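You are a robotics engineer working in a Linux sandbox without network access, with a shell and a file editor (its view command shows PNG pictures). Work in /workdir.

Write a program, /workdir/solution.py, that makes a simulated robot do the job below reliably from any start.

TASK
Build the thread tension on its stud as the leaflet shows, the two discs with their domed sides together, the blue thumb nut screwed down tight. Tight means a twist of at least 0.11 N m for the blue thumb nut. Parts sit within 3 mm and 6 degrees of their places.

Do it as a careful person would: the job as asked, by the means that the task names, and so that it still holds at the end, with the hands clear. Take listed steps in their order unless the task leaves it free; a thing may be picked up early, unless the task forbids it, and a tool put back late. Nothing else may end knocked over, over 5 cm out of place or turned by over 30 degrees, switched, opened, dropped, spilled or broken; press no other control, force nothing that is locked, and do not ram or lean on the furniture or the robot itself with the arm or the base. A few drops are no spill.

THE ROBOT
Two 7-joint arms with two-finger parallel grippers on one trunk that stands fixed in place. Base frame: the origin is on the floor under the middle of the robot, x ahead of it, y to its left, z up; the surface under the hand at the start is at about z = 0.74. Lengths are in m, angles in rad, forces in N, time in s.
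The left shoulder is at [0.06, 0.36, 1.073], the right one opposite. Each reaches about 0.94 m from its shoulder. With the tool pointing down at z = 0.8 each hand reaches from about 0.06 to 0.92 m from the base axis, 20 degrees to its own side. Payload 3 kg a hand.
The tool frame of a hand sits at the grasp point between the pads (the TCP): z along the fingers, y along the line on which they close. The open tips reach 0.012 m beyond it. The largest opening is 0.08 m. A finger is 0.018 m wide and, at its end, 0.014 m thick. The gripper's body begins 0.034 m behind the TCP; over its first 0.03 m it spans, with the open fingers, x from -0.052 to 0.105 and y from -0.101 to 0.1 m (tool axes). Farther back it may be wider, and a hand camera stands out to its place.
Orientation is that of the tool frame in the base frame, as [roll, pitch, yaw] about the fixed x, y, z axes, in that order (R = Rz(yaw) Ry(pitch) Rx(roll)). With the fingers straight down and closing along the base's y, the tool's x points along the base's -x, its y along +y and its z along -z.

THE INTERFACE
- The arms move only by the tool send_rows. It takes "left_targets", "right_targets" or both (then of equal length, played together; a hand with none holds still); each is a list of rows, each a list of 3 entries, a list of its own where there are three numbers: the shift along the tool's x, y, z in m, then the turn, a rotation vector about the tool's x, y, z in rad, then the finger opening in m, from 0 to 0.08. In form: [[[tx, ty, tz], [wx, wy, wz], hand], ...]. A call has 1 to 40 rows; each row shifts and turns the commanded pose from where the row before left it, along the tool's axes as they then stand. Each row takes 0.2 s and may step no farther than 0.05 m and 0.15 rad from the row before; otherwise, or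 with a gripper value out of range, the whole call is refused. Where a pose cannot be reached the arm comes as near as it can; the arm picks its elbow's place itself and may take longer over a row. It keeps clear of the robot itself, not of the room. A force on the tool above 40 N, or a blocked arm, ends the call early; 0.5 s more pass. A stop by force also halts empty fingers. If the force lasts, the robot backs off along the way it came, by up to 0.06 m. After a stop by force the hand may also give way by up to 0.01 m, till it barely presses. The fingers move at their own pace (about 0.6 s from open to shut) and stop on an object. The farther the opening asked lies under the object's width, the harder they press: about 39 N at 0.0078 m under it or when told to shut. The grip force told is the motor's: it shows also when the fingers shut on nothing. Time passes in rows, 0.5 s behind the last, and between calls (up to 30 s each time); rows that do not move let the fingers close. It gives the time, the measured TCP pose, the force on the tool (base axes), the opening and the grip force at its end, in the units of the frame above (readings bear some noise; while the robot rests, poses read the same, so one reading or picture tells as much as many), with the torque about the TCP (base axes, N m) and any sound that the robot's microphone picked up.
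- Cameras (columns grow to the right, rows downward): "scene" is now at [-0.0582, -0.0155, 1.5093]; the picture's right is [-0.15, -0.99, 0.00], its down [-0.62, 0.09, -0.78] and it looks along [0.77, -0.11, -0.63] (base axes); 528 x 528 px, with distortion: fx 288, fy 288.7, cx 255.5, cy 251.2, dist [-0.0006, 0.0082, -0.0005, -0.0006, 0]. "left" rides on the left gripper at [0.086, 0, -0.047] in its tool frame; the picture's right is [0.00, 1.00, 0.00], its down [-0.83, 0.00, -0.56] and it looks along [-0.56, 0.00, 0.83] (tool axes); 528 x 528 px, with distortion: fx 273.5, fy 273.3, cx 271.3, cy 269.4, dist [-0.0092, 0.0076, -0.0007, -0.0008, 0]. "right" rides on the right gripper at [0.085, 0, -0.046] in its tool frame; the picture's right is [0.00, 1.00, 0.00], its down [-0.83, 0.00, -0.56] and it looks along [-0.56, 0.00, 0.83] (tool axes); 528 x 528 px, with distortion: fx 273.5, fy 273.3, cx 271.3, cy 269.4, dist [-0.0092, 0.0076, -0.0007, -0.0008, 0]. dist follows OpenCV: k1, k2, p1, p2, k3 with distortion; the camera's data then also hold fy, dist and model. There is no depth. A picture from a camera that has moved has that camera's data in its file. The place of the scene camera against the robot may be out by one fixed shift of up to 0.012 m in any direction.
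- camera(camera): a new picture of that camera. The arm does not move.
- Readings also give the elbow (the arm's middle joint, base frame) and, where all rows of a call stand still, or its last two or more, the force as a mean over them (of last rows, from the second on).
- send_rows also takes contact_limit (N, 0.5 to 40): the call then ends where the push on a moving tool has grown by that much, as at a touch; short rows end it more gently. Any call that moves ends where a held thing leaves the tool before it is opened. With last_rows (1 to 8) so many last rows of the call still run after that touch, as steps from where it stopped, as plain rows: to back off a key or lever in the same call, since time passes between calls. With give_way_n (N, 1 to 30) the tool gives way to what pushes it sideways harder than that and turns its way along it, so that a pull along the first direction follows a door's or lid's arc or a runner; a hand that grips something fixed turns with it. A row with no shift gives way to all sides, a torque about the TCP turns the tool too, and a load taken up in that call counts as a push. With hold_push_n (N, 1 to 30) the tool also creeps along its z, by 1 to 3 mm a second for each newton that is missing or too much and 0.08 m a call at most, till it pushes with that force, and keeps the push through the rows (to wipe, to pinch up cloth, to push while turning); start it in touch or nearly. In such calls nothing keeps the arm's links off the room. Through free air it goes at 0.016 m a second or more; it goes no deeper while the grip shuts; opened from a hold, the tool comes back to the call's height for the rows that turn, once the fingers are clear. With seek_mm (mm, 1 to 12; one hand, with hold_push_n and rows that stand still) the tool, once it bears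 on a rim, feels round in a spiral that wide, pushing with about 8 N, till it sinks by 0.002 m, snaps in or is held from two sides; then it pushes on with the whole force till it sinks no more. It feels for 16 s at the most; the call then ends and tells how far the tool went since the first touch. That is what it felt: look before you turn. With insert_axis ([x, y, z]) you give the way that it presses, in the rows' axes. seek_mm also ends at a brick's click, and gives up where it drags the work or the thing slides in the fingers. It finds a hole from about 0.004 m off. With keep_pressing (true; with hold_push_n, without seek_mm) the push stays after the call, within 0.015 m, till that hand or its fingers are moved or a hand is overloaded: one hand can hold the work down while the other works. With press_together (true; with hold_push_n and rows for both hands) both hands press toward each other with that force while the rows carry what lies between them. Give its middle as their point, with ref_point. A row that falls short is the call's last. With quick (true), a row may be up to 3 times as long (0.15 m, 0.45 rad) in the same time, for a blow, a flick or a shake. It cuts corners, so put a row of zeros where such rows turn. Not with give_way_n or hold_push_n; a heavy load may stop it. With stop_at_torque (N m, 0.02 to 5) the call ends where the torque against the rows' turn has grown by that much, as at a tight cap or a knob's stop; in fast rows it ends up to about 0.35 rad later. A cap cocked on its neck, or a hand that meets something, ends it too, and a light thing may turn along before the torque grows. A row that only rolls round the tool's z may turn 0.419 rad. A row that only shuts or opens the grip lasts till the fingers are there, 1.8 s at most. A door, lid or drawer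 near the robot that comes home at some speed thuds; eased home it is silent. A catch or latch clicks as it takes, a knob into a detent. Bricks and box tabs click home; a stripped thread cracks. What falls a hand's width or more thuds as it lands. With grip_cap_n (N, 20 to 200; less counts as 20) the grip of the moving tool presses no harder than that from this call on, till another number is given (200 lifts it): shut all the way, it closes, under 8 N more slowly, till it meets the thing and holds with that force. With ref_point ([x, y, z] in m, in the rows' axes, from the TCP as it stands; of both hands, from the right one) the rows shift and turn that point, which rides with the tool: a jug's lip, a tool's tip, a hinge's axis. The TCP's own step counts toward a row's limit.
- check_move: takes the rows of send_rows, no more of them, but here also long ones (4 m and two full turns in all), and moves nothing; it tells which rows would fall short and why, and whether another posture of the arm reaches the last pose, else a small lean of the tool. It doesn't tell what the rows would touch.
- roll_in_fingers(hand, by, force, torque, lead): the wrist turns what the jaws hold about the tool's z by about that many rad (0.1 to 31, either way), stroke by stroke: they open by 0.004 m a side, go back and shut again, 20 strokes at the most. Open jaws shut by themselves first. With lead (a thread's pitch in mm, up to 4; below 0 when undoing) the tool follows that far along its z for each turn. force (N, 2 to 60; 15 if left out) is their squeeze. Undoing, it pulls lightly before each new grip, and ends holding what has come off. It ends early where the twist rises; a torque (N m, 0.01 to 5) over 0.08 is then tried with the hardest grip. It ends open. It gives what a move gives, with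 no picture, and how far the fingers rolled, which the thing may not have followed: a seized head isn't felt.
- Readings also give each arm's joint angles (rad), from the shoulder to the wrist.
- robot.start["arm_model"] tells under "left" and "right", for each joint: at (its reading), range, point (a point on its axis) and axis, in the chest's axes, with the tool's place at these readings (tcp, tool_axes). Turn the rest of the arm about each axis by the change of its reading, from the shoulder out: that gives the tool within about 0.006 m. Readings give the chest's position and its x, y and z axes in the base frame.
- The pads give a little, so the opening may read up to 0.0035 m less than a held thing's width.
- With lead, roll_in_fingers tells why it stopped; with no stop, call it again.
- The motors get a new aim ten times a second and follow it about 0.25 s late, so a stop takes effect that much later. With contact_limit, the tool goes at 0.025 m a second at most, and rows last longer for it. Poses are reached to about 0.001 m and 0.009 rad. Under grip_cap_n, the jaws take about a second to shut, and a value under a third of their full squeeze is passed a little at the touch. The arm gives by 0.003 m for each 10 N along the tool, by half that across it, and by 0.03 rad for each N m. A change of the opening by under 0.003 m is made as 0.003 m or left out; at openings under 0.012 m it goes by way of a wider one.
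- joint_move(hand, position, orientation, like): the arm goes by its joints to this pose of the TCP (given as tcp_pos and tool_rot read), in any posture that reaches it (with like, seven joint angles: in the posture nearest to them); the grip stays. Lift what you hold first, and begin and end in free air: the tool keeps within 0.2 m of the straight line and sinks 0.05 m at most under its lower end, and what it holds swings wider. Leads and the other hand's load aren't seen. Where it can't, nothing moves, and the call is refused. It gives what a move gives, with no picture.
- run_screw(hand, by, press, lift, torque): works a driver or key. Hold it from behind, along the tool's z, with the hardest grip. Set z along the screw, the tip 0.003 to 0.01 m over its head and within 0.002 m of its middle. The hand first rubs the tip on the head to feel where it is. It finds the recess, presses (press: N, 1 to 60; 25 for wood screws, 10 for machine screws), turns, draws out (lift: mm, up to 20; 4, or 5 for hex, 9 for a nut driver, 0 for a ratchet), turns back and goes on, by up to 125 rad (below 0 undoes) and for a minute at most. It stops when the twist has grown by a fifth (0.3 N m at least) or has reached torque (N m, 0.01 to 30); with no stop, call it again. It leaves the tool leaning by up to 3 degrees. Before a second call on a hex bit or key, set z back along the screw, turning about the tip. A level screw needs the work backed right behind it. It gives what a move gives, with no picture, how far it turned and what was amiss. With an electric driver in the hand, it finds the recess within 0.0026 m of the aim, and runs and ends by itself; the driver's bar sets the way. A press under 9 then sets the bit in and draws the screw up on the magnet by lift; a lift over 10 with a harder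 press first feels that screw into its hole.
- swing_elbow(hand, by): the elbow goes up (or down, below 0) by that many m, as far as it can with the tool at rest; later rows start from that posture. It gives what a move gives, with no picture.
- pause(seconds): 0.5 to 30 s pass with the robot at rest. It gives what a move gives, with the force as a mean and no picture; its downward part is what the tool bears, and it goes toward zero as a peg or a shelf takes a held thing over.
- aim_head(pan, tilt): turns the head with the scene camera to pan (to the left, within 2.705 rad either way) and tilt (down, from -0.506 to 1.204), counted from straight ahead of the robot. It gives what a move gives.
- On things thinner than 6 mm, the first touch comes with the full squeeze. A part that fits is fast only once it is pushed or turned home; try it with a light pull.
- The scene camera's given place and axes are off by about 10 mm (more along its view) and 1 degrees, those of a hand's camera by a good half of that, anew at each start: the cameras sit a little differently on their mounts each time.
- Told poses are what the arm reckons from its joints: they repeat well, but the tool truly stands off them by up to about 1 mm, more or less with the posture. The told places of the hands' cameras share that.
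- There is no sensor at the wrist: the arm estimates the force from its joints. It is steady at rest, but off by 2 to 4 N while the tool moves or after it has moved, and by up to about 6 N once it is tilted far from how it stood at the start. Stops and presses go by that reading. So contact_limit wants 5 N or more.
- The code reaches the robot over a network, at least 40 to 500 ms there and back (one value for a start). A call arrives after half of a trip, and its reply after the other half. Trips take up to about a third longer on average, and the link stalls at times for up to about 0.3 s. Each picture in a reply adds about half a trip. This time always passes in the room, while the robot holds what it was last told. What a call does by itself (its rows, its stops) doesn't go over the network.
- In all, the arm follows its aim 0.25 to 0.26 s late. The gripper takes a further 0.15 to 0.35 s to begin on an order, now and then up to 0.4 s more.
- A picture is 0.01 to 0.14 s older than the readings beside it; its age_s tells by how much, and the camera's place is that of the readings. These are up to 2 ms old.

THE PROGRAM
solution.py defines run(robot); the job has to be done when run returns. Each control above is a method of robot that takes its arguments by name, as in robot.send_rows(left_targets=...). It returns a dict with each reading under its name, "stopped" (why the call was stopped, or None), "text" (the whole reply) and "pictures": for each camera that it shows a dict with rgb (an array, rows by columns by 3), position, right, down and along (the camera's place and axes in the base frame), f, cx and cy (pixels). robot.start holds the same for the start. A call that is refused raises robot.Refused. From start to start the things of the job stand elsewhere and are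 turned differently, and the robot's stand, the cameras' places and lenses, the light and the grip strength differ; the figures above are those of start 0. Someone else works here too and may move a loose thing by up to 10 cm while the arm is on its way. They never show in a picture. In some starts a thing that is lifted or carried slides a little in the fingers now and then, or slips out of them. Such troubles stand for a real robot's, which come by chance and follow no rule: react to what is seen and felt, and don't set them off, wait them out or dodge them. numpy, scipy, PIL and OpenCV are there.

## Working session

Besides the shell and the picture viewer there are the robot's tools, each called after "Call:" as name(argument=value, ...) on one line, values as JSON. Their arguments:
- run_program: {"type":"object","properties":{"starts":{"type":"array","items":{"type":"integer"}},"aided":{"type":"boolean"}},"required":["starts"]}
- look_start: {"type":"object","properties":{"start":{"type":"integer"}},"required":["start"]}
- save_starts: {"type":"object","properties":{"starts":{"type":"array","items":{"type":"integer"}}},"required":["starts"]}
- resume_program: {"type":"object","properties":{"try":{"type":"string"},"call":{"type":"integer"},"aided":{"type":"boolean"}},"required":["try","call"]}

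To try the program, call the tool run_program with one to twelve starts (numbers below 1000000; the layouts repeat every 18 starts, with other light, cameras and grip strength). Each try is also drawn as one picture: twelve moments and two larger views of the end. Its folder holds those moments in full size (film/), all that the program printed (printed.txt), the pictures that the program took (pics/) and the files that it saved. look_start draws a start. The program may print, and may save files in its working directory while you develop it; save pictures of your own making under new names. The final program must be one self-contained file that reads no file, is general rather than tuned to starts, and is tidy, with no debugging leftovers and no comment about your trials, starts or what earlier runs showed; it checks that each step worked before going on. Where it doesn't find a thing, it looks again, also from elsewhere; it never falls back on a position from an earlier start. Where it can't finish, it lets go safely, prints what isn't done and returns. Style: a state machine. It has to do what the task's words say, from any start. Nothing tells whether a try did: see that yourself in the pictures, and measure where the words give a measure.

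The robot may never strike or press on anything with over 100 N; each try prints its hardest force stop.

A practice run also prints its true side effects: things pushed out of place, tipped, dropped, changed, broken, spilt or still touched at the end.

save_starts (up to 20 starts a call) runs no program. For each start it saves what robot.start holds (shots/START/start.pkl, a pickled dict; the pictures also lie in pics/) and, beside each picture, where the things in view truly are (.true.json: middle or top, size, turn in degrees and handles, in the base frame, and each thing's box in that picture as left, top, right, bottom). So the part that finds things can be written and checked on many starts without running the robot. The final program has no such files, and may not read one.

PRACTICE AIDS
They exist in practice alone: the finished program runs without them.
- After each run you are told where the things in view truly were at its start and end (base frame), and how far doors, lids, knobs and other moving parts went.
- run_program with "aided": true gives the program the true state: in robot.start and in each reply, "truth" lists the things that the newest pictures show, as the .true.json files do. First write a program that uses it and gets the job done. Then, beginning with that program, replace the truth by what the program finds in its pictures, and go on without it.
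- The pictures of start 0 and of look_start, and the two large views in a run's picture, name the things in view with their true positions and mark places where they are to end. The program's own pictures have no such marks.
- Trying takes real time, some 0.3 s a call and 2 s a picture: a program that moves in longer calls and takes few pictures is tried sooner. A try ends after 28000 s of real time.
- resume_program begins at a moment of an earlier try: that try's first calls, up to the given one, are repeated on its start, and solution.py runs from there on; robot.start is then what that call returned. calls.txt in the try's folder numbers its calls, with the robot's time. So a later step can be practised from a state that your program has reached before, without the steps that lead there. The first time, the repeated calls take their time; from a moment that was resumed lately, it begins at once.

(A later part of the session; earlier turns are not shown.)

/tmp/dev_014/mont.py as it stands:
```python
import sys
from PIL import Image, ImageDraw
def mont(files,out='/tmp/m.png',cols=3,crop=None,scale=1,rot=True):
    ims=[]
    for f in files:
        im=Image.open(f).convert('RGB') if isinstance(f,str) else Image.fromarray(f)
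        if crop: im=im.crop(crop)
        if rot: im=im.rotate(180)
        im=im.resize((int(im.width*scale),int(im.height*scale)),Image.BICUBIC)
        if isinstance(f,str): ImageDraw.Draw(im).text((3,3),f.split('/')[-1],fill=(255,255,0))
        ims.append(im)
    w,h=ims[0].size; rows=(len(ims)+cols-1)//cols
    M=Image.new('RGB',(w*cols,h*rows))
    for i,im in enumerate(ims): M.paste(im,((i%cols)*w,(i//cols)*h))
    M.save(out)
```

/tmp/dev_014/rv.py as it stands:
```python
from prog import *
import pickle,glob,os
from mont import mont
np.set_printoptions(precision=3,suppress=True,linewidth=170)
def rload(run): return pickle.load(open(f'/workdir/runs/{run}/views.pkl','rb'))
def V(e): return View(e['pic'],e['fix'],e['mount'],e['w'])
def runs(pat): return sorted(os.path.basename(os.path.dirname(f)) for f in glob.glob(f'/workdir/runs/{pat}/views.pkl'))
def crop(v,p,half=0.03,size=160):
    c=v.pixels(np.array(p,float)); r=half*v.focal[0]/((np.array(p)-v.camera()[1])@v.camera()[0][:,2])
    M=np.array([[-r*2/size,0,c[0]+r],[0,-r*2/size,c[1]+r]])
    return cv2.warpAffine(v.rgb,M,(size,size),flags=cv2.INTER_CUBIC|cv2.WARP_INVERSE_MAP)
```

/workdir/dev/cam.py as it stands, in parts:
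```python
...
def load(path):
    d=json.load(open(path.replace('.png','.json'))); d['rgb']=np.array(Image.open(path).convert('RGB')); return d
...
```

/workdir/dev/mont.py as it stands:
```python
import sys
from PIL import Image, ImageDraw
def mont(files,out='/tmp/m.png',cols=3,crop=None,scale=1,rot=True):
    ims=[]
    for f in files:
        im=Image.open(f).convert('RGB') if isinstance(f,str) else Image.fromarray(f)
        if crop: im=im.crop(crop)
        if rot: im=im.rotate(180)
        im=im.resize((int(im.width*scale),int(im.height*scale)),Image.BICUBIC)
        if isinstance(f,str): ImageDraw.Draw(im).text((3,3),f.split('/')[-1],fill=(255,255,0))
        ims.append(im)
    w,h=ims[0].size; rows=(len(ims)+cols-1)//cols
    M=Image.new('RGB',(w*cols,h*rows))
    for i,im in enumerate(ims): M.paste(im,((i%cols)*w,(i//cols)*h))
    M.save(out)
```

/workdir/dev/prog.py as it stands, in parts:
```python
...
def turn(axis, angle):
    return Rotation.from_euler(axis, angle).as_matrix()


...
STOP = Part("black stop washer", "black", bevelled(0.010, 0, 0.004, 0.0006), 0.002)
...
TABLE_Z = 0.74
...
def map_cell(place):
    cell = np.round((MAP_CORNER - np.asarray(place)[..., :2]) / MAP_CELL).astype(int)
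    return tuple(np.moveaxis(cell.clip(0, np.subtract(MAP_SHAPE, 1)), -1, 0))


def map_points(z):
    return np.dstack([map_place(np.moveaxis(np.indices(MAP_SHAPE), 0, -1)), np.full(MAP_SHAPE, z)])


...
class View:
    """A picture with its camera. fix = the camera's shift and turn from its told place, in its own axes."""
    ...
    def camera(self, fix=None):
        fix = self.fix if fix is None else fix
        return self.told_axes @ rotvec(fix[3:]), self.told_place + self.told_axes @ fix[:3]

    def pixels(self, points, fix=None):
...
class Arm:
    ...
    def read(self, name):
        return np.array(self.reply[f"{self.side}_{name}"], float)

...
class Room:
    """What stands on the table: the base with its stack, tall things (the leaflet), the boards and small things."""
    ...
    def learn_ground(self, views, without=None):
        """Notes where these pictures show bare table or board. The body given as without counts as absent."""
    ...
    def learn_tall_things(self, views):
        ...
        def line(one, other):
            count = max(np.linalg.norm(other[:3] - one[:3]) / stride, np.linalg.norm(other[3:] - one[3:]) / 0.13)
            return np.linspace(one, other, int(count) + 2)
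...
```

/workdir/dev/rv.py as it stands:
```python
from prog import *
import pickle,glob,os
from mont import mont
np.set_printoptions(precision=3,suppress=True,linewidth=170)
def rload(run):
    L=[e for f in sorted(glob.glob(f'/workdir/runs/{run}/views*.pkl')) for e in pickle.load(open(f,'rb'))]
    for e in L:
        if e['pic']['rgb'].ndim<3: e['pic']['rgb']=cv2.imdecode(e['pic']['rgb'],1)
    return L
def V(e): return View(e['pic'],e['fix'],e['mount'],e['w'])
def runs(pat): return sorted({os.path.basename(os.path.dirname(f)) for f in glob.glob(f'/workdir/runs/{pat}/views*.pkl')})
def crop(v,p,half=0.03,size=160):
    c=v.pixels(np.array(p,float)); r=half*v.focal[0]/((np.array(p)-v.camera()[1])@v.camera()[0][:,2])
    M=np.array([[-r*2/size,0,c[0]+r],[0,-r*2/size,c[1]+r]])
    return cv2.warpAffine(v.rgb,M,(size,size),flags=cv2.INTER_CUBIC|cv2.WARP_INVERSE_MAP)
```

Call:
run_program(starts=[10,9,12,11], aided=true)

```text
start 10: the program ran to its end; ended at 709 s after 281 calls; force stops 0; side effects: none; picture: runs/018_start10/film.png
truly, at the start (base frame, m): red felt washer middle [0.792, -0.057, 0.764], turned -99.0 degrees; tension disc middle [0.748, 0.444, 0.764], turned -76.0 degrees; tension disc middle [0.782, -0.123, 0.764], turned -99.0 degrees; brass release washer middle [0.779, 0.316, 0.764], turned -76.0 degrees; cone spring middle [0.732, 0.509, 0.771], turned -76.0 degrees; black stop washer middle [0.802, 0.008, 0.764], turned -99.0 degrees; blue thumb nut middle [0.764, 0.38, 0.768], turned -76.0 degrees; long peg board middle [0.756, 0.412, 0.753], turned -76.0 degrees
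truly, at the end (base frame, m): tension disc middle [0.798, 0.14, 0.784], turned -69.0 degrees; tension disc middle [0.797, 0.14, 0.789], turned -92.0 degrees; brass release washer middle [0.797, 0.14, 0.793], turned -35.0 degrees; cone spring middle [0.797, 0.14, 0.804], turned -76.0 degrees; black stop washer middle [0.797, 0.14, 0.814], turned -98.0 degrees; blue thumb nut middle [0.797, 0.14, 0.822], turned -84.0 degrees
 built 7 SURV1 MEAS10 GRAS10 LAY_3 TURN0 THRE7 SCRE1

start 9: the program ran to its end; ended at 703 s after 334 calls; force stops 0; side effects: none; picture: runs/018_start9/film.png
truly, at the start (base frame, m): red felt washer middle [0.695, -0.13, 0.764], turned -99.0 degrees; tension disc middle [0.652, 0.22, 0.764], turned -100.0 degrees; tension disc middle [0.684, -0.195, 0.764], turned -99.0 degrees; brass release washer middle [0.628, 0.09, 0.764], turned -100.0 degrees; cone spring middle [0.664, 0.285, 0.771], turned -100.0 degrees; black stop washer middle [0.705, -0.065, 0.764], turned -99.0 degrees; blue thumb nut middle [0.64, 0.155, 0.768], turned -100.0 degrees; long peg board middle [0.646, 0.187, 0.753], turned -100.0 degrees; short peg board middle [0.695, -0.13, 0.753], turned -99.0 degrees; leaflet middle [0.898, 0.181, 0.873], turned -77.0 degrees
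truly, at the end (base frame, m): tension disc middle [0.725, 0.085, 0.784], turned -102.0 degrees; tension disc middle [0.725, 0.085, 0.789], turned -88.0 degrees; brass release washer middle [0.725, 0.084, 0.793], turned -100.0 degrees; cone spring middle [0.726, 0.084, 0.804], turned -155.0 degrees; black stop washer middle [0.725, 0.085, 0.814], turned -100.0 degrees; blue thumb nut middle [0.725, 0.085, 0.822], turned -115.0 degrees
The tension disc, dome down has left the fingers; looking for it.
The tension disc, dome down has left the fingers; looking for it. built 7 SURV3 MEAS12 GRAS11 LAY_2 TURN0 THRE12 SCRE1

start 12: the program ran to its end; ended at 648 s after 311 calls; force stops 0; side effects: none; picture: runs/018_start12/film.png
truly, at the start (base frame, m): red felt washer middle [0.719, -0.017, 0.764], turned -85.0 degrees; tension disc middle [0.64, 0.449, 0.764], turned -113.0 degrees; tension disc middle [0.724, -0.083, 0.764], turned -85.0 degrees; brass release washer middle [0.589, 0.327, 0.764], turned -113.0 degrees; cone spring middle [0.666, 0.509, 0.771], turned -113.0 degrees; black stop washer middle [0.713, 0.049, 0.764], turned -85.0 degrees; blue thumb nut middle [0.615, 0.388, 0.768], turned -113.0 degrees; short peg board middle [0.719, -0.017, 0.753], turned -85.0 degrees; leaflet middle [0.884, 0.119, 0.873], turned -92.0 degrees; long peg board middle [0.627, 0.418, 0.753], turned -113.0 degrees
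truly, at the end (base frame, m): tension disc middle [0.616, 0.138, 0.784], turned -112.0 degrees; tension disc middle [0.616, 0.138, 0.789], turned -102.0 degrees; brass release washer middle [0.616, 0.138, 0.793], turned -110.0 degrees; cone spring middle [0.615, 0.138, 0.804], turned -113.0 degrees; black stop washer middle [0.616, 0.138, 0.814], turned -83.0 degrees; blue thumb nut middle [0.616, 0.138, 0.822], turned -125.0 degrees; long peg board middle [0.627, 0.418, 0.753], turned -113.0 degrees
The tension disc, dome down has left the fingers; looking for it.
The tension disc, dome down has left the fingers; looking for it. built 7 SURV3 MEAS14 GRAS14 LAY_0 TURN0 THRE10 SCRE1

start 11: the program ran to its end; ended at 702 s after 312 calls; force stops 0; side effects: none; picture: runs/018_start11/film.png
truly, at the start (base frame, m): red felt washer middle [0.579, -0.275, 0.764], turned -93.0 degrees; tension disc middle [0.504, 0.116, 0.764], turned -63.0 degrees; tension disc middle [0.576, -0.341, 0.764], turned -93.0 degrees; brass release washer middle [0.564, -0.002, 0.764], turned -63.0 degrees; cone spring middle [0.474, 0.175, 0.771], turned -63.0 degrees; black stop washer middle [0.582, -0.209, 0.764], turned -93.0 degrees; blue thumb nut middle [0.534, 0.057, 0.768], turned -63.0 degrees; long peg board middle [0.519, 0.086, 0.753], turned -63.0 degrees; short peg board middle [0.579, -0.275, 0.753], turned -93.0 degrees; leaflet middle [0.814, -0.037, 0.873], turned -103.0 degrees
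truly, at the end (base frame, m): red felt washer middle [0.626, -0.072, 0.78], turned -93.0 degrees; tension disc middle [0.627, -0.072, 0.784], turned -63.0 degrees; tension disc middle [0.627, -0.072, 0.789], turned -102.0 degrees; brass release washer middle [0.626, -0.072, 0.793], turned -47.0 degrees; cone spring middle [0.626, -0.072, 0.804], turned -96.0 degrees; blue thumb nut middle [0.626, -0.072, 0.822], turned -72.0 degrees; short peg board middle [0.579, -0.275, 0.753], turned -93.0 degrees
 built 7 SURV1 MEAS12 GRAS8 LAY_0 TURN0 THRE11 SCRE1
```

```bash
cd /workdir; cp -r dev/prog.py dev/prog_018.py; cd runs; awk '/built2/{p=1} /built3/{p=0} p' 018_start12/log.txt | grep -v "sightings \|^CHOOSE" | cut -c1-190 | sed 's/ ([0-9.]*s)//' | head -130
```

```text
MEASURE t78.7 #52 built2 [728.0 -83.5 764.2] 
  view19 #55 right [708.3 -83.5 857.5 -0.00 0.21] w0.045 truth[([0.616, 0.138, 0.784], 0), ([0.724, -0.083, 0.764], 180)]
  view20 #57 right [711.3 -97.1 858.1 0.78 0.21] w0.045 truth[([0.616, 0.138, 0.784], 0), ([0.724, -0.083, 0.764], 180)]
      hole_rise -1.8
      hole_rise -0.6
      measure [725.1 -82.1 764.2 0.00 0.00 1.00] 0.76
GRASP t91.4 #57 built2 [725.1 -82.1 764.2 0.00 0.00 1.00] 
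      stance_to_grasp [721.1 -82.7 771.3 0.13 0.00]
  view21 #60 right [721.9 -82.9 771.1 0.13 0.00] w0.045 truth[([0.616, 0.138, 0.784], 0), ([0.724, -0.083, 0.764], 180)]
      locate [724.2 -82.5 765.0 -0.00 -0.00 1.00] 0.88
CHECK_HOLD t103.1 #63 built2 [725.1 -82.1 764.2 0.00 0.00 1.00] [-4.0 0.0 6.1 -0.00 0.00 -1.00]
  view22 #64 right [719.4 -83.3 800.1 0.13 0.00] w0.033 truth[([0.616, 0.138, 0.784], 0), ([0.724, -0.083, 0.793], 180)]
      find_in_hand [-4.0 -0.1 6.3 -0.00 0.00 -1.00] 0.91
      hole_rise 0.0
CARRY t103.1 #64 built2 [725.1 -82.1 764.2 0.00 0.00 1.00] [-4.0 -0.1 6.3 -0.00 0.00 -1.00]
      stance_to_place [612.1 138.4 809.5 0.00 0.00]
    #65 t105.1 STOP stopped in row 5 (right hand): the held thing left the tool |  z=[0.6893, -0.0215, 0.8202] w=0.0
ALIGN t105.1 #65 built2 [725.1 -82.1 764.2 0.00 0.00 1.00] [-4.0 -0.1 6.3 -0.00 0.00 -1.00]
The tension disc, dome down has left the fingers; looking for it.
SURVEY t106.6 #66 built2 [725.1 -82.1 764.2 0.00 0.00 1.00] 
  view23 #69 right [550.1 -210.1 1080.2 0.00 -0.00] w0.08 truth[([0.616, 0.138, 0.784], 0), ([0.708, -0.052, 0.754], 180)]
  view24 #72 left [549.8 209.6 1079.5 0.00 -0.01] w0.0798 truth[([0.616, 0.138, 0.784], 0), ([0.708, -0.052, 0.754], 180)]
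INSPECT t120.2 #73 built2 [725.1 -82.1 764.2 0.00 0.00 1.00] 
  view25 #75 left [616.2 138.6 857.5 0.00 -0.00] w0.0798 truth[([0.616, 0.138, 0.784], 0), ([0.708, -0.052, 0.754], 180)]
      find_stud [616.3 138.8 778.3 0.08] [616.4 138.7 826.3] 0.93
      locate [612.2 139.1 789.3 -0.00 -0.00 1.00] 0.48
      sightings_by_shape [614.5 138.9 786.5]0.51 [614.5 138.2 787.8]0.50 [660.2 99.1 745.6]0.42
MEASURE t122.9 #75 built2 [700.9 -41.5 764.2] 
  view26 #77 left [699.8 -41.8 859.4 -0.00 0.00] w0.0449 truth[([0.616, 0.138, 0.784], 0), ([0.708, -0.052, 0.754], 180)]
  view27 #79 left [704.2 -51.5 857.5 0.39 -0.01] w0.0449 truth[([0.616, 0.138, 0.784], 0), ([0.708, -0.052, 0.754], 180)]
      hole_rise -1.7
      hole_rise -1.8
      measure [710.4 -51.5 754.2 0.00 0.00 1.00] 0.90
GRASP t128.7 #79 built2 [710.4 -51.5 754.2 0.00 0.00 1.00] 
      stance_to_grasp [706.4 -52.0 763.7 0.13 0.00]
    #81 t134.4 STOP stopped in row 10 (left hand): the force on the tool changed by as much as was asked |  z=[0.707, -0.0525, 0.7745] w=0.0449
MEASURE t135.9 #82 built2 [710.4 -51.5 754.2 0.00 0.00 1.00] 
  view28 #85 right [709.2 -50.5 858.8 0.00 -0.00] w0.045 truth[([0.616, 0.138, 0.784], 0), ([0.709, -0.053, 0.754], 180)]
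  view29 #87 right [691.4 -67.2 857.8 0.79 0.21] w0.045 truth[([0.616, 0.138, 0.784], 0), ([0.709, -0.053, 0.754], 180)]
      hole_rise -1.8
      hole_rise -1.9
      measure [710.4 -52.6 754.2 0.00 0.00 1.00] 0.70
GRASP t149.1 #87 built2 [710.4 -52.6 754.2 0.00 0.00 1.00] 
      stance_to_grasp [711.7 -51.3 765.3 0.79 0.21]
    #89 t155.0 STOP stopped in row 8 (right hand): the force on the tool changed by as much as was asked |  z=[0.7093, -0.052, 0.7754] w=0.045
MEASURE t156.6 #90 built2 [710.4 -52.6 754.2 0.00 0.00 1.00] 
  view30 #92 right [710.6 -53.8 858.6 -0.00 -0.00] w0.045 truth[([0.616, 0.138, 0.784], 0), ([0.71, -0.053, 0.754], 180)]
  view31 #94 right [691.3 -38.9 858.1 -0.78 0.21] w0.045 truth[([0.616, 0.138, 0.784], 0), ([0.71, -0.053, 0.754], 180)]
      hole_rise -1.9
      hole_rise -1.9
      measure [712.4 -55.1 754.2 0.00 0.00 1.00] 0.74
GRASP t162.5 #94 built2 [712.4 -55.1 754.2 0.00 0.00 1.00] 
      stance_to_grasp [714.0 -56.0 765.3 -0.52 0.21]
    #96 t168.8 STOP stopped in row 9 (right hand): the force on the tool changed by as much as was asked |  z=[0.7122, -0.0534, 0.7757] w=0.0451
MEASURE t170.4 #97 built2 [712.4 -55.1 754.2 0.00 0.00 1.00] 
  view32 #99 right [712.0 -56.5 858.2 0.00 -0.00] w0.045 truth[([0.616, 0.138, 0.784], 0), ([0.711, -0.053, 0.754], 180)]
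  view33 #101 right [695.6 -68.2 857.8 0.92 0.21] w0.045 truth[([0.616, 0.138, 0.784], 0), ([0.711, -0.053, 0.754], 180)]
      hole_rise -1.8
      hole_rise -1.8
      measure [711.8 -51.7 754.2 0.00 0.00 1.00] 0.68
GRASP t176.0 #101 built2 [711.8 -51.7 754.2 0.00 0.00 1.00] 
      stance_to_grasp [713.1 -50.4 765.3 0.79 0.21]
    #103 t182.1 STOP stopped in row 9 (right hand): the force on the tool changed by as much as was asked |  z=[0.7111, -0.0514, 0.7759] w=0.0449
MEASURE t183.7 #104 built2 [711.8 -51.7 754.2 0.00 0.00 1.00] 
  view34 #106 right [711.8 -52.5 857.1 -0.00 -0.00] w0.045 truth[([0.616, 0.138, 0.784], 0), ([0.712, -0.052, 0.754], 180)]
  view35 #108 right [693.9 -66.5 858.9 0.78 0.21] w0.045 truth[([0.616, 0.138, 0.784], 0), ([0.712, -0.052, 0.754], 180)]
      hole_rise -1.6
      hole_rise -1.9
      measure [712.9 -51.4 754.2 0.00 0.00 1.00] 0.67
GRASP t189.5 #108 built2 [712.9 -51.4 754.2 0.00 0.00 1.00] 
      stance_to_grasp [709.0 -51.9 763.7 0.13 0.00]
    #110 t196.3 STOP stopped in row 9 (right hand): the force on the tool changed by as much as was asked |  z=[0.7087, -0.0522, 0.7742] w=0.045
MEASURE t197.8 #111 built2 [712.9 -51.4 754.2 0.00 0.00 1.00] 
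  view36 #113 right [713.0 -51.7 858.0 0.00 0.00] w0.045 truth[([0.616, 0.138, 0.784], 0), ([0.712, -0.052, 0.754], 180)]
  view37 #115 right [693.9 -66.5 858.2 0.78 0.21] w0.045 truth[([0.616, 0.138, 0.784], 0), ([0.712, -0.052, 0.754], 180)]
      hole_rise -1.3
      hole_rise -0.3
      measure [712.2 -52.2 755.1 -0.03 -0.03 1.00] 0.72
GRASP t202.6 #115 built2 [712.2 -52.2 755.1 -0.03 -0.03 1.00] 
      stance_to_grasp [710.1 -57.0 766.5 -1.96 -0.79]
  view38 #118 right [710.0 -57.8 767.1 -1.96 -0.79] w0.045 truth[([0.616, 0.138, 0.784], 0), ([0.712, -0.052, 0.754], 180)]
      locate [711.8 -52.3 755.2 -0.03 -0.03 1.00] 0.99
    #121 t219.7 STOP stopped in row 5 (right hand): the held thing left the tool |  z=[0.7001, -0.0786, 0.7911] w=0.0219
CHECK_HOLD t219.7 #121 built2 [712.2 -52.2 755.1 -0.03 -0.03 1.00] [-4.7 -0.0 12.1 0.68 -0.00 -0.73]
The tension disc, dome down has left the fingers; looking for it.
SURVEY t221.3 #122 built2 [712.2 -52.2 755.1 -0.03 -0.03 1.00] 
  view39 #125 right [460.1 -339.9 1059.7 -0.00 -0.00] w0.08 truth[([0.616, 0.138, 0.784], 0), ([0.708, -0.062, 0.754], 180)]
  view40 #128 left [462.2 340.8 1062.2 0.00 -0.00] w0.0798 truth[([0.616, 0.138, 0.784], 0), ([0.708, -0.062, 0.754], 180)]
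INSPECT t234.1 #129 built2 [712.2 -52.2 755.1 -0.03 -0.03 1.00] 
  view41 #131 left [616.0 139.5 859.3 0.00 -0.00] w0.0798 truth[([0.616, 0.138, 0.784], 0), ([0.708, -0.062, 0.754], 180)]
      find_stud [616.3 138.3 778.5 0.08] [616.5 138.3 826.5] 0.99
      locate [613.7 138.3 789.0 0.00 0.00 1.00] 0.54
      sightings_by_shape [611.9 138.7 786.1]0.48 [614.6 138.6 786.5]0.48 [653.5 182.5 745.1]0.41 [663.1 186.1 735.4]0.41
MEASURE t238.1 #131 built2 [703.1 -51.6 764.2] 
  view42 #133 left [702.9 -51.8 856.8 0.00 -0.00] w0.0449 truth[([0.616, 0.138, 0.784], 0), ([0.708, -0.062, 0.754], 180)]
  view43 #135 left [703.7 -61.0 858.4 0.39 0.01] w0.0449 truth[([0.616, 0.138, 0.784], 0), ([0.708, -0.062, 0.754], 180)]
      hole_rise -1.7
      hole_rise -1.9
      measure [709.7 -61.0 754.2 0.00 0.00 1.00] 0.89
GRASP t244.1 #135 built2 [709.7 -61.0 754.2 0.00 0.00 1.00] 
      stance_to_grasp [705.7 -61.0 763.7 0.00 0.00]
  view44 #138 left [705.6 -61.1 764.3 0.00 -0.00] w0.0449 truth[([0.616, 0.138, 0.784], 0), ([0.708, -0.062, 0.754], 180)]
      locate [707.5 -61.9 754.8 -0.00 -0.00 1.00] 0.95
CHECK_HOLD t255.9 #141 built2 [709.7 -61.0 754.2 0.00 0.00 1.00] [-4.1 0.0 9.6 0.00 0.00 -1.00]
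  view45 #142 left [703.4 -62.0 799.8 0.00 -0.00] w0.0325 truth[([0.616, 0.138, 0.784], 0), ([0.707, -0.062, 0.79], 180)]
      find_in_hand [-4.0 -0.1 9.6 0.01 -0.00 -1.00] 0.84
      hole_rise 0.1
CARRY t255.9 #142 built2 [709.7 -61.0 754.2 0.00 0.00 1.00] [-4.0 -0.1 9.6 0.01 -0.00 -1.00]
      stance_to_place [612.3 138.4 812.9 0.00 -0.01]
ALIGN t259.9 #143 built2 [709.7 -61.0 754.2 0.00 0.00 1.00] [-4.0 -0.1 9.6 0.01 -0.00 -1.00]
  view46 #144 left [613.4 138.4 859.4 0.00 -0.01] w0.0325 truth[([0.616, 0.138, 0.784], 0), ([0.617, 0.138, 0.849], 180)]
      find_in_hand [-3.9 -0.1 9.6 0.00 -0.00 -1.00] 0.96
      find_stud [616.3 138.5 778.4 0.08] [616.4 138.4 826.4] 0.93
ALIGN t262.0 #145 built2 [709.7 -61.0 754.2 0.00 0.00 1.00] [-3.9 -0.1 9.6 0.00 -0.00 -1.00]
  view47 #146 left [611.4 138.0 843.7 -0.00 -0.01] w0.0325 truth[([0.616, 0.138, 0.784], 0), ([0.615, 0.138, 0.834], 180)]
      find_in_hand [-3.9 -0.1 9.5 0.01 -0.00 -1.00] 0.88
      find_stud [616.1 138.4 778.4 0.08] [616.3 138.4 826.4] 0.95
ALIGN t263.4 #147 built2 [709.7 -61.0 754.2 0.00 0.00 1.00] [-3.9 -0.1 9.5 0.01 -0.00 -1.00]
  view48 #148 left [612.7 137.9 842.8 0.00 -0.01] w0.0325 truth[([0.616, 0.138, 0.784], 0), ([0.616, 0.138, 0.833], 179)]
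      find_in_hand [-3.8 -0.1 9.5 0.00 -0.00 -1.00] 0.98
      find_stud [616.4 138.3 778.4 0.08] [616.5 138.3 826.4] 0.94
THREAD t263.4 #148 built2 [709.7 -61.0 754.2 0.00 0.00 1.00] [-3.8 -0.1 9.5 0.00 -0.00 -1.00]
INSPECT t267.4 #150 built2 [709.7 -61.0 754.2 0.00 0.00 1.00] 
  view49 #152 left [616.4 139.5 857.9 0.00 -0.01] w0.0451 truth[([0.616, 0.138, 0.784], 0), ([0.616, 0.138, 0.789], 180)]
      find_stud [616.3 138.4 778.4 0.08] [616.5 138.4 826.4] 0.94
      locate [615.8 138.4 789.1 -0.00 0.00 1.00] 0.82
The tension disc, dome down is in place.
```

View /workdir/runs/018_start12/film.png

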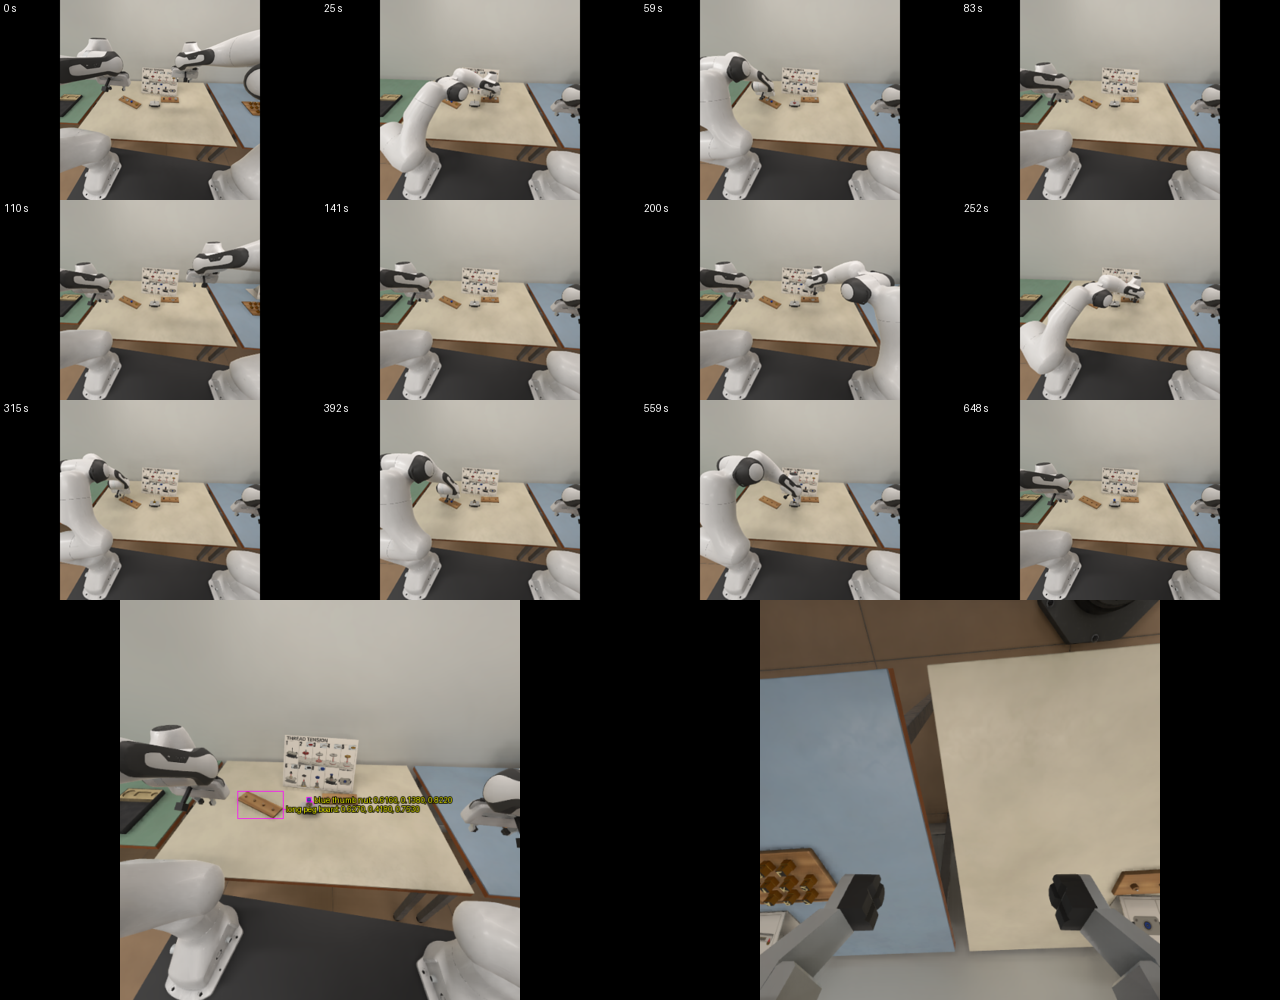

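```bash
cd /workdir/dev; cat > t_map.py <<'EOF'
from rv import *
import sys
ims=[]
for r in sys.argv[1:]:
    L=rload(r); room=Room(L[3]['base']); sv=[V(e) for e in L[:2]]; room.learn_ground(sv); room.learn_tall_things(sv)
    im=np.dstack([room.tall*150,room.bare*90,(room.to_things<0)*120]).astype(np.uint8)
    lf=[t for e in L for t in e['truth'] if t['name']=='leaflet'][:1]; print(r,lf)
    for t in lf:
        R=turn('z',np.radians(t['yaw'])); c=np.array(t['centre'])
        cv2.line(im,*[tuple(int(k) for k in map_cell(c+R@[s*.2,0,0])[::-1]) for s in(-1,1)],(255,255,0),1)
    o=cv2.remap(sv[0].rgb,sv[0].pixels(map_points(TABLE_Z)).astype(np.float32),None,cv2.INTER_LINEAR)
    ims+=[o,im]
mont(ims,cols=2,rot=False,scale=.75)
EOF
python3 t_map.py 018_start12 018_start9 018_start10
```

```text
018_start12 [{'name': 'leaflet', 'centre': [0.884, 0.119, 0.873], 'size': [0.42, 0.193, 0.265], 'yaw': -92.0, 'tilt': 0, 'foot_top_z': [0.74, 1.005]}]
018_start9 [{'name': 'leaflet', 'centre': [0.898, 0.181, 0.873], 'size': [0.42, 0.193, 0.265], 'yaw': -77.0, 'tilt': 0, 'foot_top_z': [0.74, 1.005]}]
018_start10 [{'name': 'leaflet', 'centre': [1.037, 0.068, 0.873], 'size': [0.42, 0.193, 0.265], 'yaw': -58.0, 'tilt': 0, 'foot_top_z': [0.74, 1.005]}]
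```

View /tmp/m.png

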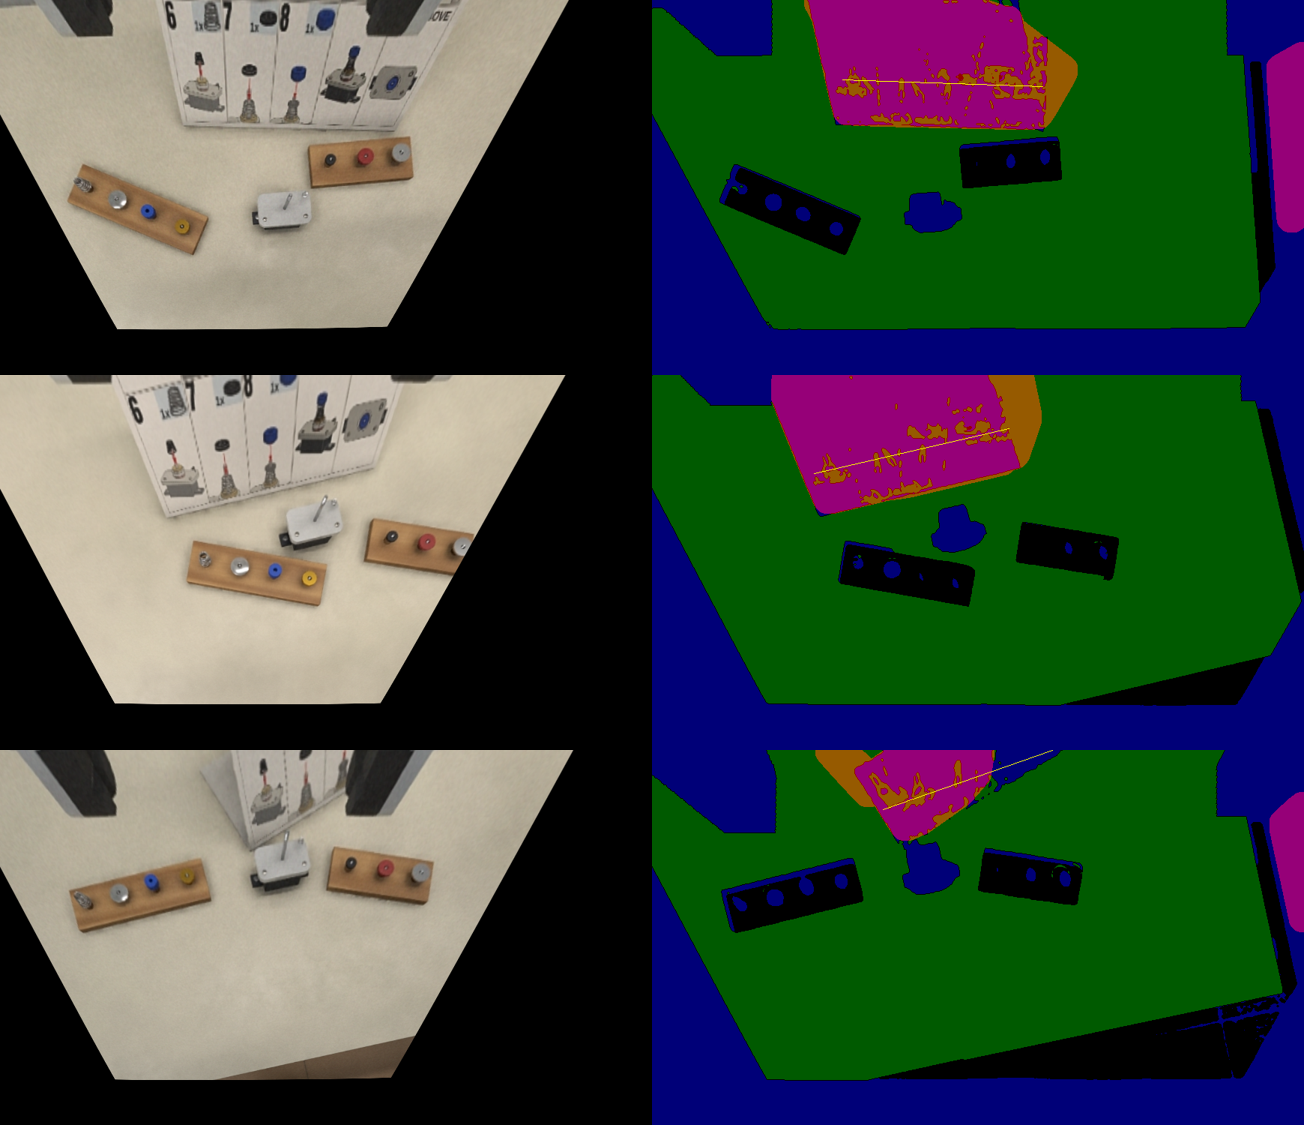

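```bash
cd /workdir/dev; cat > t_leaf.py <<'EOF'
from rv import *
import json
ims=[]
for s in (12,9,10,3):
    d=pickle.load(open(f'../shots/{s}/start.pkl','rb')); v=View(d['pictures']['scene'])
    t=[t for f in glob.glob(f'../shots/{s}/pics/*.true.json') for t in json.load(open(f))['things'] if t['name']=='leaflet']
    t=t[0] if t else {'centre':[1.037,.068,.873],'yaw':-58}
    R=turn('z',np.radians(t['yaw'])); c=np.array(t['centre']); big=cv2.resize(v.rgb,None,fx=3,fy=3,interpolation=cv2.INTER_CUBIC)
    for back,col in((0,(255,0,0)),(.07,(0,255,0)),(.1,(0,0,255)),(.13,(255,255,0))):
        for sx in(-1,1):
            P=np.array([[sx*.21,-.0965,-.133],[sx*.21,-.0965+back,.132]])@R.T+c
            for q in (v.pixels(P)+.5)*3: cv2.circle(big,tuple(q.astype(int)),3,col,-1)
    m=(v.pixels(c)*3).astype(int); ims.append(cv2.resize(big[m[1]-260:m[1]+260,m[0]-260:m[0]+260],(400,400)))
L=rload('018_start10')
for k in (1,):
  for r in ('018_start10','018_start12','018_start9','018_start11'):
    L=rload(r); t=[t for e in L for t in e['truth'] if t['name']=='leaflet'][0]; R=turn('z',np.radians(t['yaw'])); c=np.array(t['centre'])
    v=max([V(e) for e in L[:2]],key=lambda v:abs((v.camera()[1]-c)@R[:,0])); im=v.rgb.copy()
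    for back,col in((0,(255,0,0)),(.07,(0,255,0)),(.1,(0,0,255)),(.13,(255,255,0))):
        for sx in(-1,1):
            P=np.linspace([sx*.21,-.0965,-.133],[sx*.21,-.0965+back,.132],14)@R.T+c
            for q in v.pixels(P): cv2.circle(im,tuple(q.astype(int)),2,col,-1)
    ims.append(cv2.resize(im[::-1,::-1],(400,400)))
mont(ims,cols=4,rot=False)
EOF
python3 t_leaf.py
```

```text
(no output)
```

View /tmp/m.png

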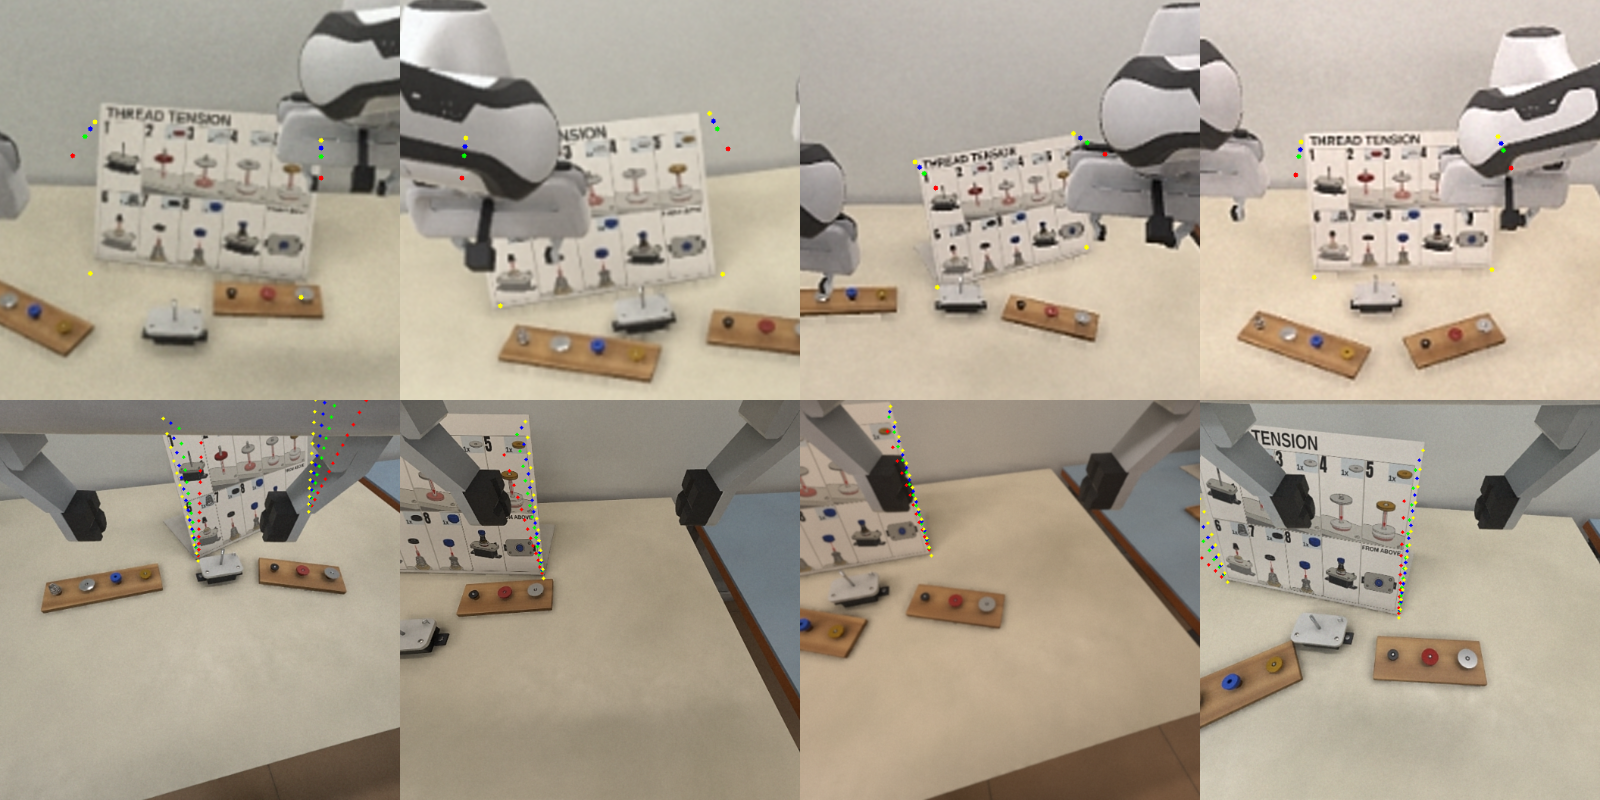

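```bash
cd /workdir/dev; cat > anom.py <<'EOF'
import sys,re,glob,numpy as np,collections
num=lambda s:[float(x) for x in re.findall(r'-?\d+\.?\d*',s)]
S=collections.defaultdict(list)
for f in sorted(glob.glob(f'/workdir/runs/{sys.argv[1]}/log.txt')):
    out=[]; st=prev=None; base=None; truth=[]; strokes=0; L=open(f).read().splitlines()
    for i,l in enumerate(L):
        l=re.sub(r' \([0-9.]+s\)','',l); w=l.split()
        if not w: continue
        if re.match(r'[A-Z_]+ t',l): prev,st=st,w[0]; b=int(w[3][5:]); t=w[1]; n=w[2]
        nxt=next((x.split()[0] for x in L[i+1:] if re.match(r'[A-Z_]+ t',x)),'')
        tag=f'{n}b{b}{st[:4]}' if st else ''
        if w[0].startswith('view'): vw=w[0]; truth=eval(l.split('truth')[1])
        if w[0]=='calibrate_on_pads' and float(w[-1])<.7: out.append(f'cal {w[-1]}')
        if 'SHORT' in l: out.append(tag+l[3:110])
        if ' STOP ' in l and not (st=='THREAD' and 'as much as' in l) and not (st=='SCREW' and 'torque asked' in l): out.append(tag+' '+l.split('STOP')[1].replace('the force on the tool changed by as much as was asked','touch')[:130])
        if w[0]=='find_stud':
            base=num(l); S['stud',st].append(base[-1])
            if base[-1]<.6: out.append(f'{tag} {vw} stud {base[-1]}')
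        if w[0]=='find_in_hand':
            x=num(l); S['hand',b].append(x[-1])
            if x[-1]<.55: out.append(f'{tag} {vw} hand {l[19:]}')
        if w[0]=='measure':
            x=num(l); e=min([np.linalg.norm(np.array(c)*1e3-x[:3]) for c,_ in truth]+[99])
            if e<10: S['meas',b].append(x[-1]); S['measerr',b].append(e)
            if e>4 or x[-1]<.55: out.append(f'{tag} {vw} meas err{e:.0f} {l[14:]} ->{nxt}')
        if w[0]=='locate':
            x=num(l)
            if st=='INSPECT':
                off=np.hypot(x[0]-base[0],x[1]-base[1])
                if prev in('THREAD','SCREW') and (b<6 or prev=='SCREW'):
                    S['insp',b].append(x[-1]); S['inspoff',b].append(off)
                    if off>1.8 or x[-1]<.45: out.append(f'{tag} {vw} present? off{off:.1f} s{x[-1]}')
                elif b==6 and prev=='THREAD': S['nut on tip',0].append(off); S['nut on tip s',0].append(x[-1])
                elif x[-1]>.25: out.append(f'{tag} {vw} absent? off{off:.1f} s{x[-1]}')
            else: S['final',b].append(x[-1])
        if w[0]=='hole_rise': S['rise',st[:4]+str(b)].append(float(w[1]))
        if w[0]=='stance_to_grasp':
            x=num(l)
            if x[4]: out.append(f'{tag} pitch{x[4]} yaw{x[3]}')
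        if w[0]=='stroke_at': S['stroke',0].append(float(w[1])-float(w[2]))
        if w[0] in('LAY_DOWN','TURN_OVER'): out.append(tag)
    print(f.split('/')[-2],t,' | '.join(out))
if len(sys.argv)>2:
    for name in dict.fromkeys(k[0] for k in sorted(S,key=str)):
        print(name,'  '.join(f"{k[1]}:{min(S[k]):.2f}/{np.median(S[k]):.2f}/{max(S[k]):.2f}" for k in sorted(S,key=str) if k[0]==name))
EOF
python3 anom.py '018_*' 1
```

```text
018_start10 t703.2 #21b0LAY_ | #29b0GRAS  stopped in row 13 (left hand): touch |  z=[0.6861, 0.0561, 0.7525] w=0.0412 | #79b2LAY_ | #82b2MEAS view29 meas err99 [684.1 54.1 742.2 0.00 0.00 1.00] 0.88 ->GRASP | #106b3GRAS pitch-0.21 yaw-0.79 | #113b3LAY_ | #167b5GRAS pitch0.21 yaw0.0
018_start11 t697.6 #120b4MEAS view49 meas err12 [479.8 174.8 760.8 0.00 0.00 1.00] 0.71 ->GRASP | #145b4INSP view58 present? off8.6 s0.01 | #147b4MEAS view60 meas err99 [431.4 197.3 751.5 0.95 0.10 0.31] 0.18 ->CHOOSE | #151b4MEAS view62 meas err99 [594.1 -42.2 742.5 0.03 0.83 0.56] 0.44 ->CHOOSE | #155b4MEAS view64 meas err99 [436.7 185.4 748.8 0.00 0.00 1.00] 0.12 ->CHOOSE
018_start12 t643.0 #64b2CARR  stopped in row 5 (right hand): the held thing left the tool |  z=[0.6893, -0.0215, 0.8202] w=0.0 | #73b2INSP view25 absent? off4.1 s0.48 | #79b2GRAS  stopped in row 10 (left hand): touch |  z=[0.707, -0.0525, 0.7745] w=0.0449 | #87b2GRAS pitch0.21 yaw0.79 | #87b2GRAS  stopped in row 8 (right hand): touch |  z=[0.7093, -0.052, 0.7754] w=0.045 | #94b2GRAS pitch0.21 yaw-0.52 | #94b2GRAS  stopped in row 9 (right hand): touch |  z=[0.7122, -0.0534, 0.7757] w=0.0451 | #101b2GRAS pitch0.21 yaw0.79 | #101b2GRAS  stopped in row 9 (right hand): touch |  z=[0.7111, -0.0514, 0.7759] w=0.0449 | #108b2GRAS  stopped in row 9 (right hand): touch |  z=[0.7087, -0.0522, 0.7742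] w=0.045 | #115b2GRAS pitch-0.79 yaw-1.96 | #115b2GRAS  stopped in row 5 (right hand): the held thing left the tool |  z=[0.7001, -0.0786, 0.7911] w=0.0219 | #129b2INSP view41 absent? off2.6 s0.54
018_start9 t698.2 #100b2CARR  stopped in row 4 (right hand): the held thing left the tool |  z=[0.6915, -0.1425, 0.8145] w=0.0092 | #109b2INSP view40 absent? off4.4 s0.41 | #116b2GRAS  stopped in row 5 (right hand): the held thing left the tool |  z=[0.6651, -0.177, 0.7998] w=0.018 | #130b2INSP view46 absent? off2.9 s0.59 | #144b2CARR SHORT right [726.1 84.1 859.9] [716.3 47.6 853.5 -1.92 -0.00] [ 1.157  1.52  -1.454  1.014  1.464  1.499   | #146b2LAY_ | #154b2GRAS  stopped in row 13 (left hand): touch |  z=[0.6082, -0.0155, 0.7524] w=0.0445 | #175b3GRAS pitch-0.21 yaw-0.39 | #182b3LAY_
final 0:0.54/0.92/1.00  1:0.89/0.92/0.93  2:0.88/0.94/0.99  3:0.53/0.89/0.94  4:0.39/0.65/0.69  5:0.67/0.96/1.00  6:0.98/0.99/1.00
hand 0:0.77/0.97/1.00  1:0.75/0.92/1.00  2:0.70/0.95/1.00  3:0.88/0.99/1.00  4:0.66/0.81/0.93  5:0.74/0.96/1.00  6:0.84/0.99/1.00
insp 0:0.95/0.97/0.98  1:0.77/0.79/0.84  2:0.77/0.79/0.82  3:0.82/0.86/0.87  4:0.01/0.78/0.89  5:0.76/0.85/0.89  6:0.96/0.96/0.98
inspoff 0:0.20/0.34/0.92  1:0.20/0.29/0.67  2:0.22/0.36/0.50  3:0.28/0.39/0.50  4:0.00/0.90/8.57  5:0.14/0.22/0.50  6:0.14/0.21/0.67
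meas 0:0.81/0.88/0.98  1:0.78/0.87/0.94  2:0.67/0.81/0.93  3:0.66/0.76/0.94  4:0.81/0.83/0.88  5:0.98/0.99/1.00  6:0.96/0.98/0.99
measerr 0:0.42/0.71/1.17  1:0.37/1.16/2.02  2:0.35/1.45/3.20  3:0.22/0.83/1.63  4:0.75/0.99/1.59  5:0.50/0.59/0.94  6:0.30/0.69/1.22
nut on tip s 0:0.39/0.41/0.46
nut on tip 0:4.92/5.35/5.67
rise CHEC1:1.90/2.15/2.30  CHEC2:0.00/0.00/0.20  MEAS1:-1.60/1.00/1.40  MEAS2:-2.00/-1.70/-0.30
stroke 0:0.95/1.35/1.90
stud ALIGN:0.82/0.93/0.99  INSPECT:0.91/0.97/1.00
```

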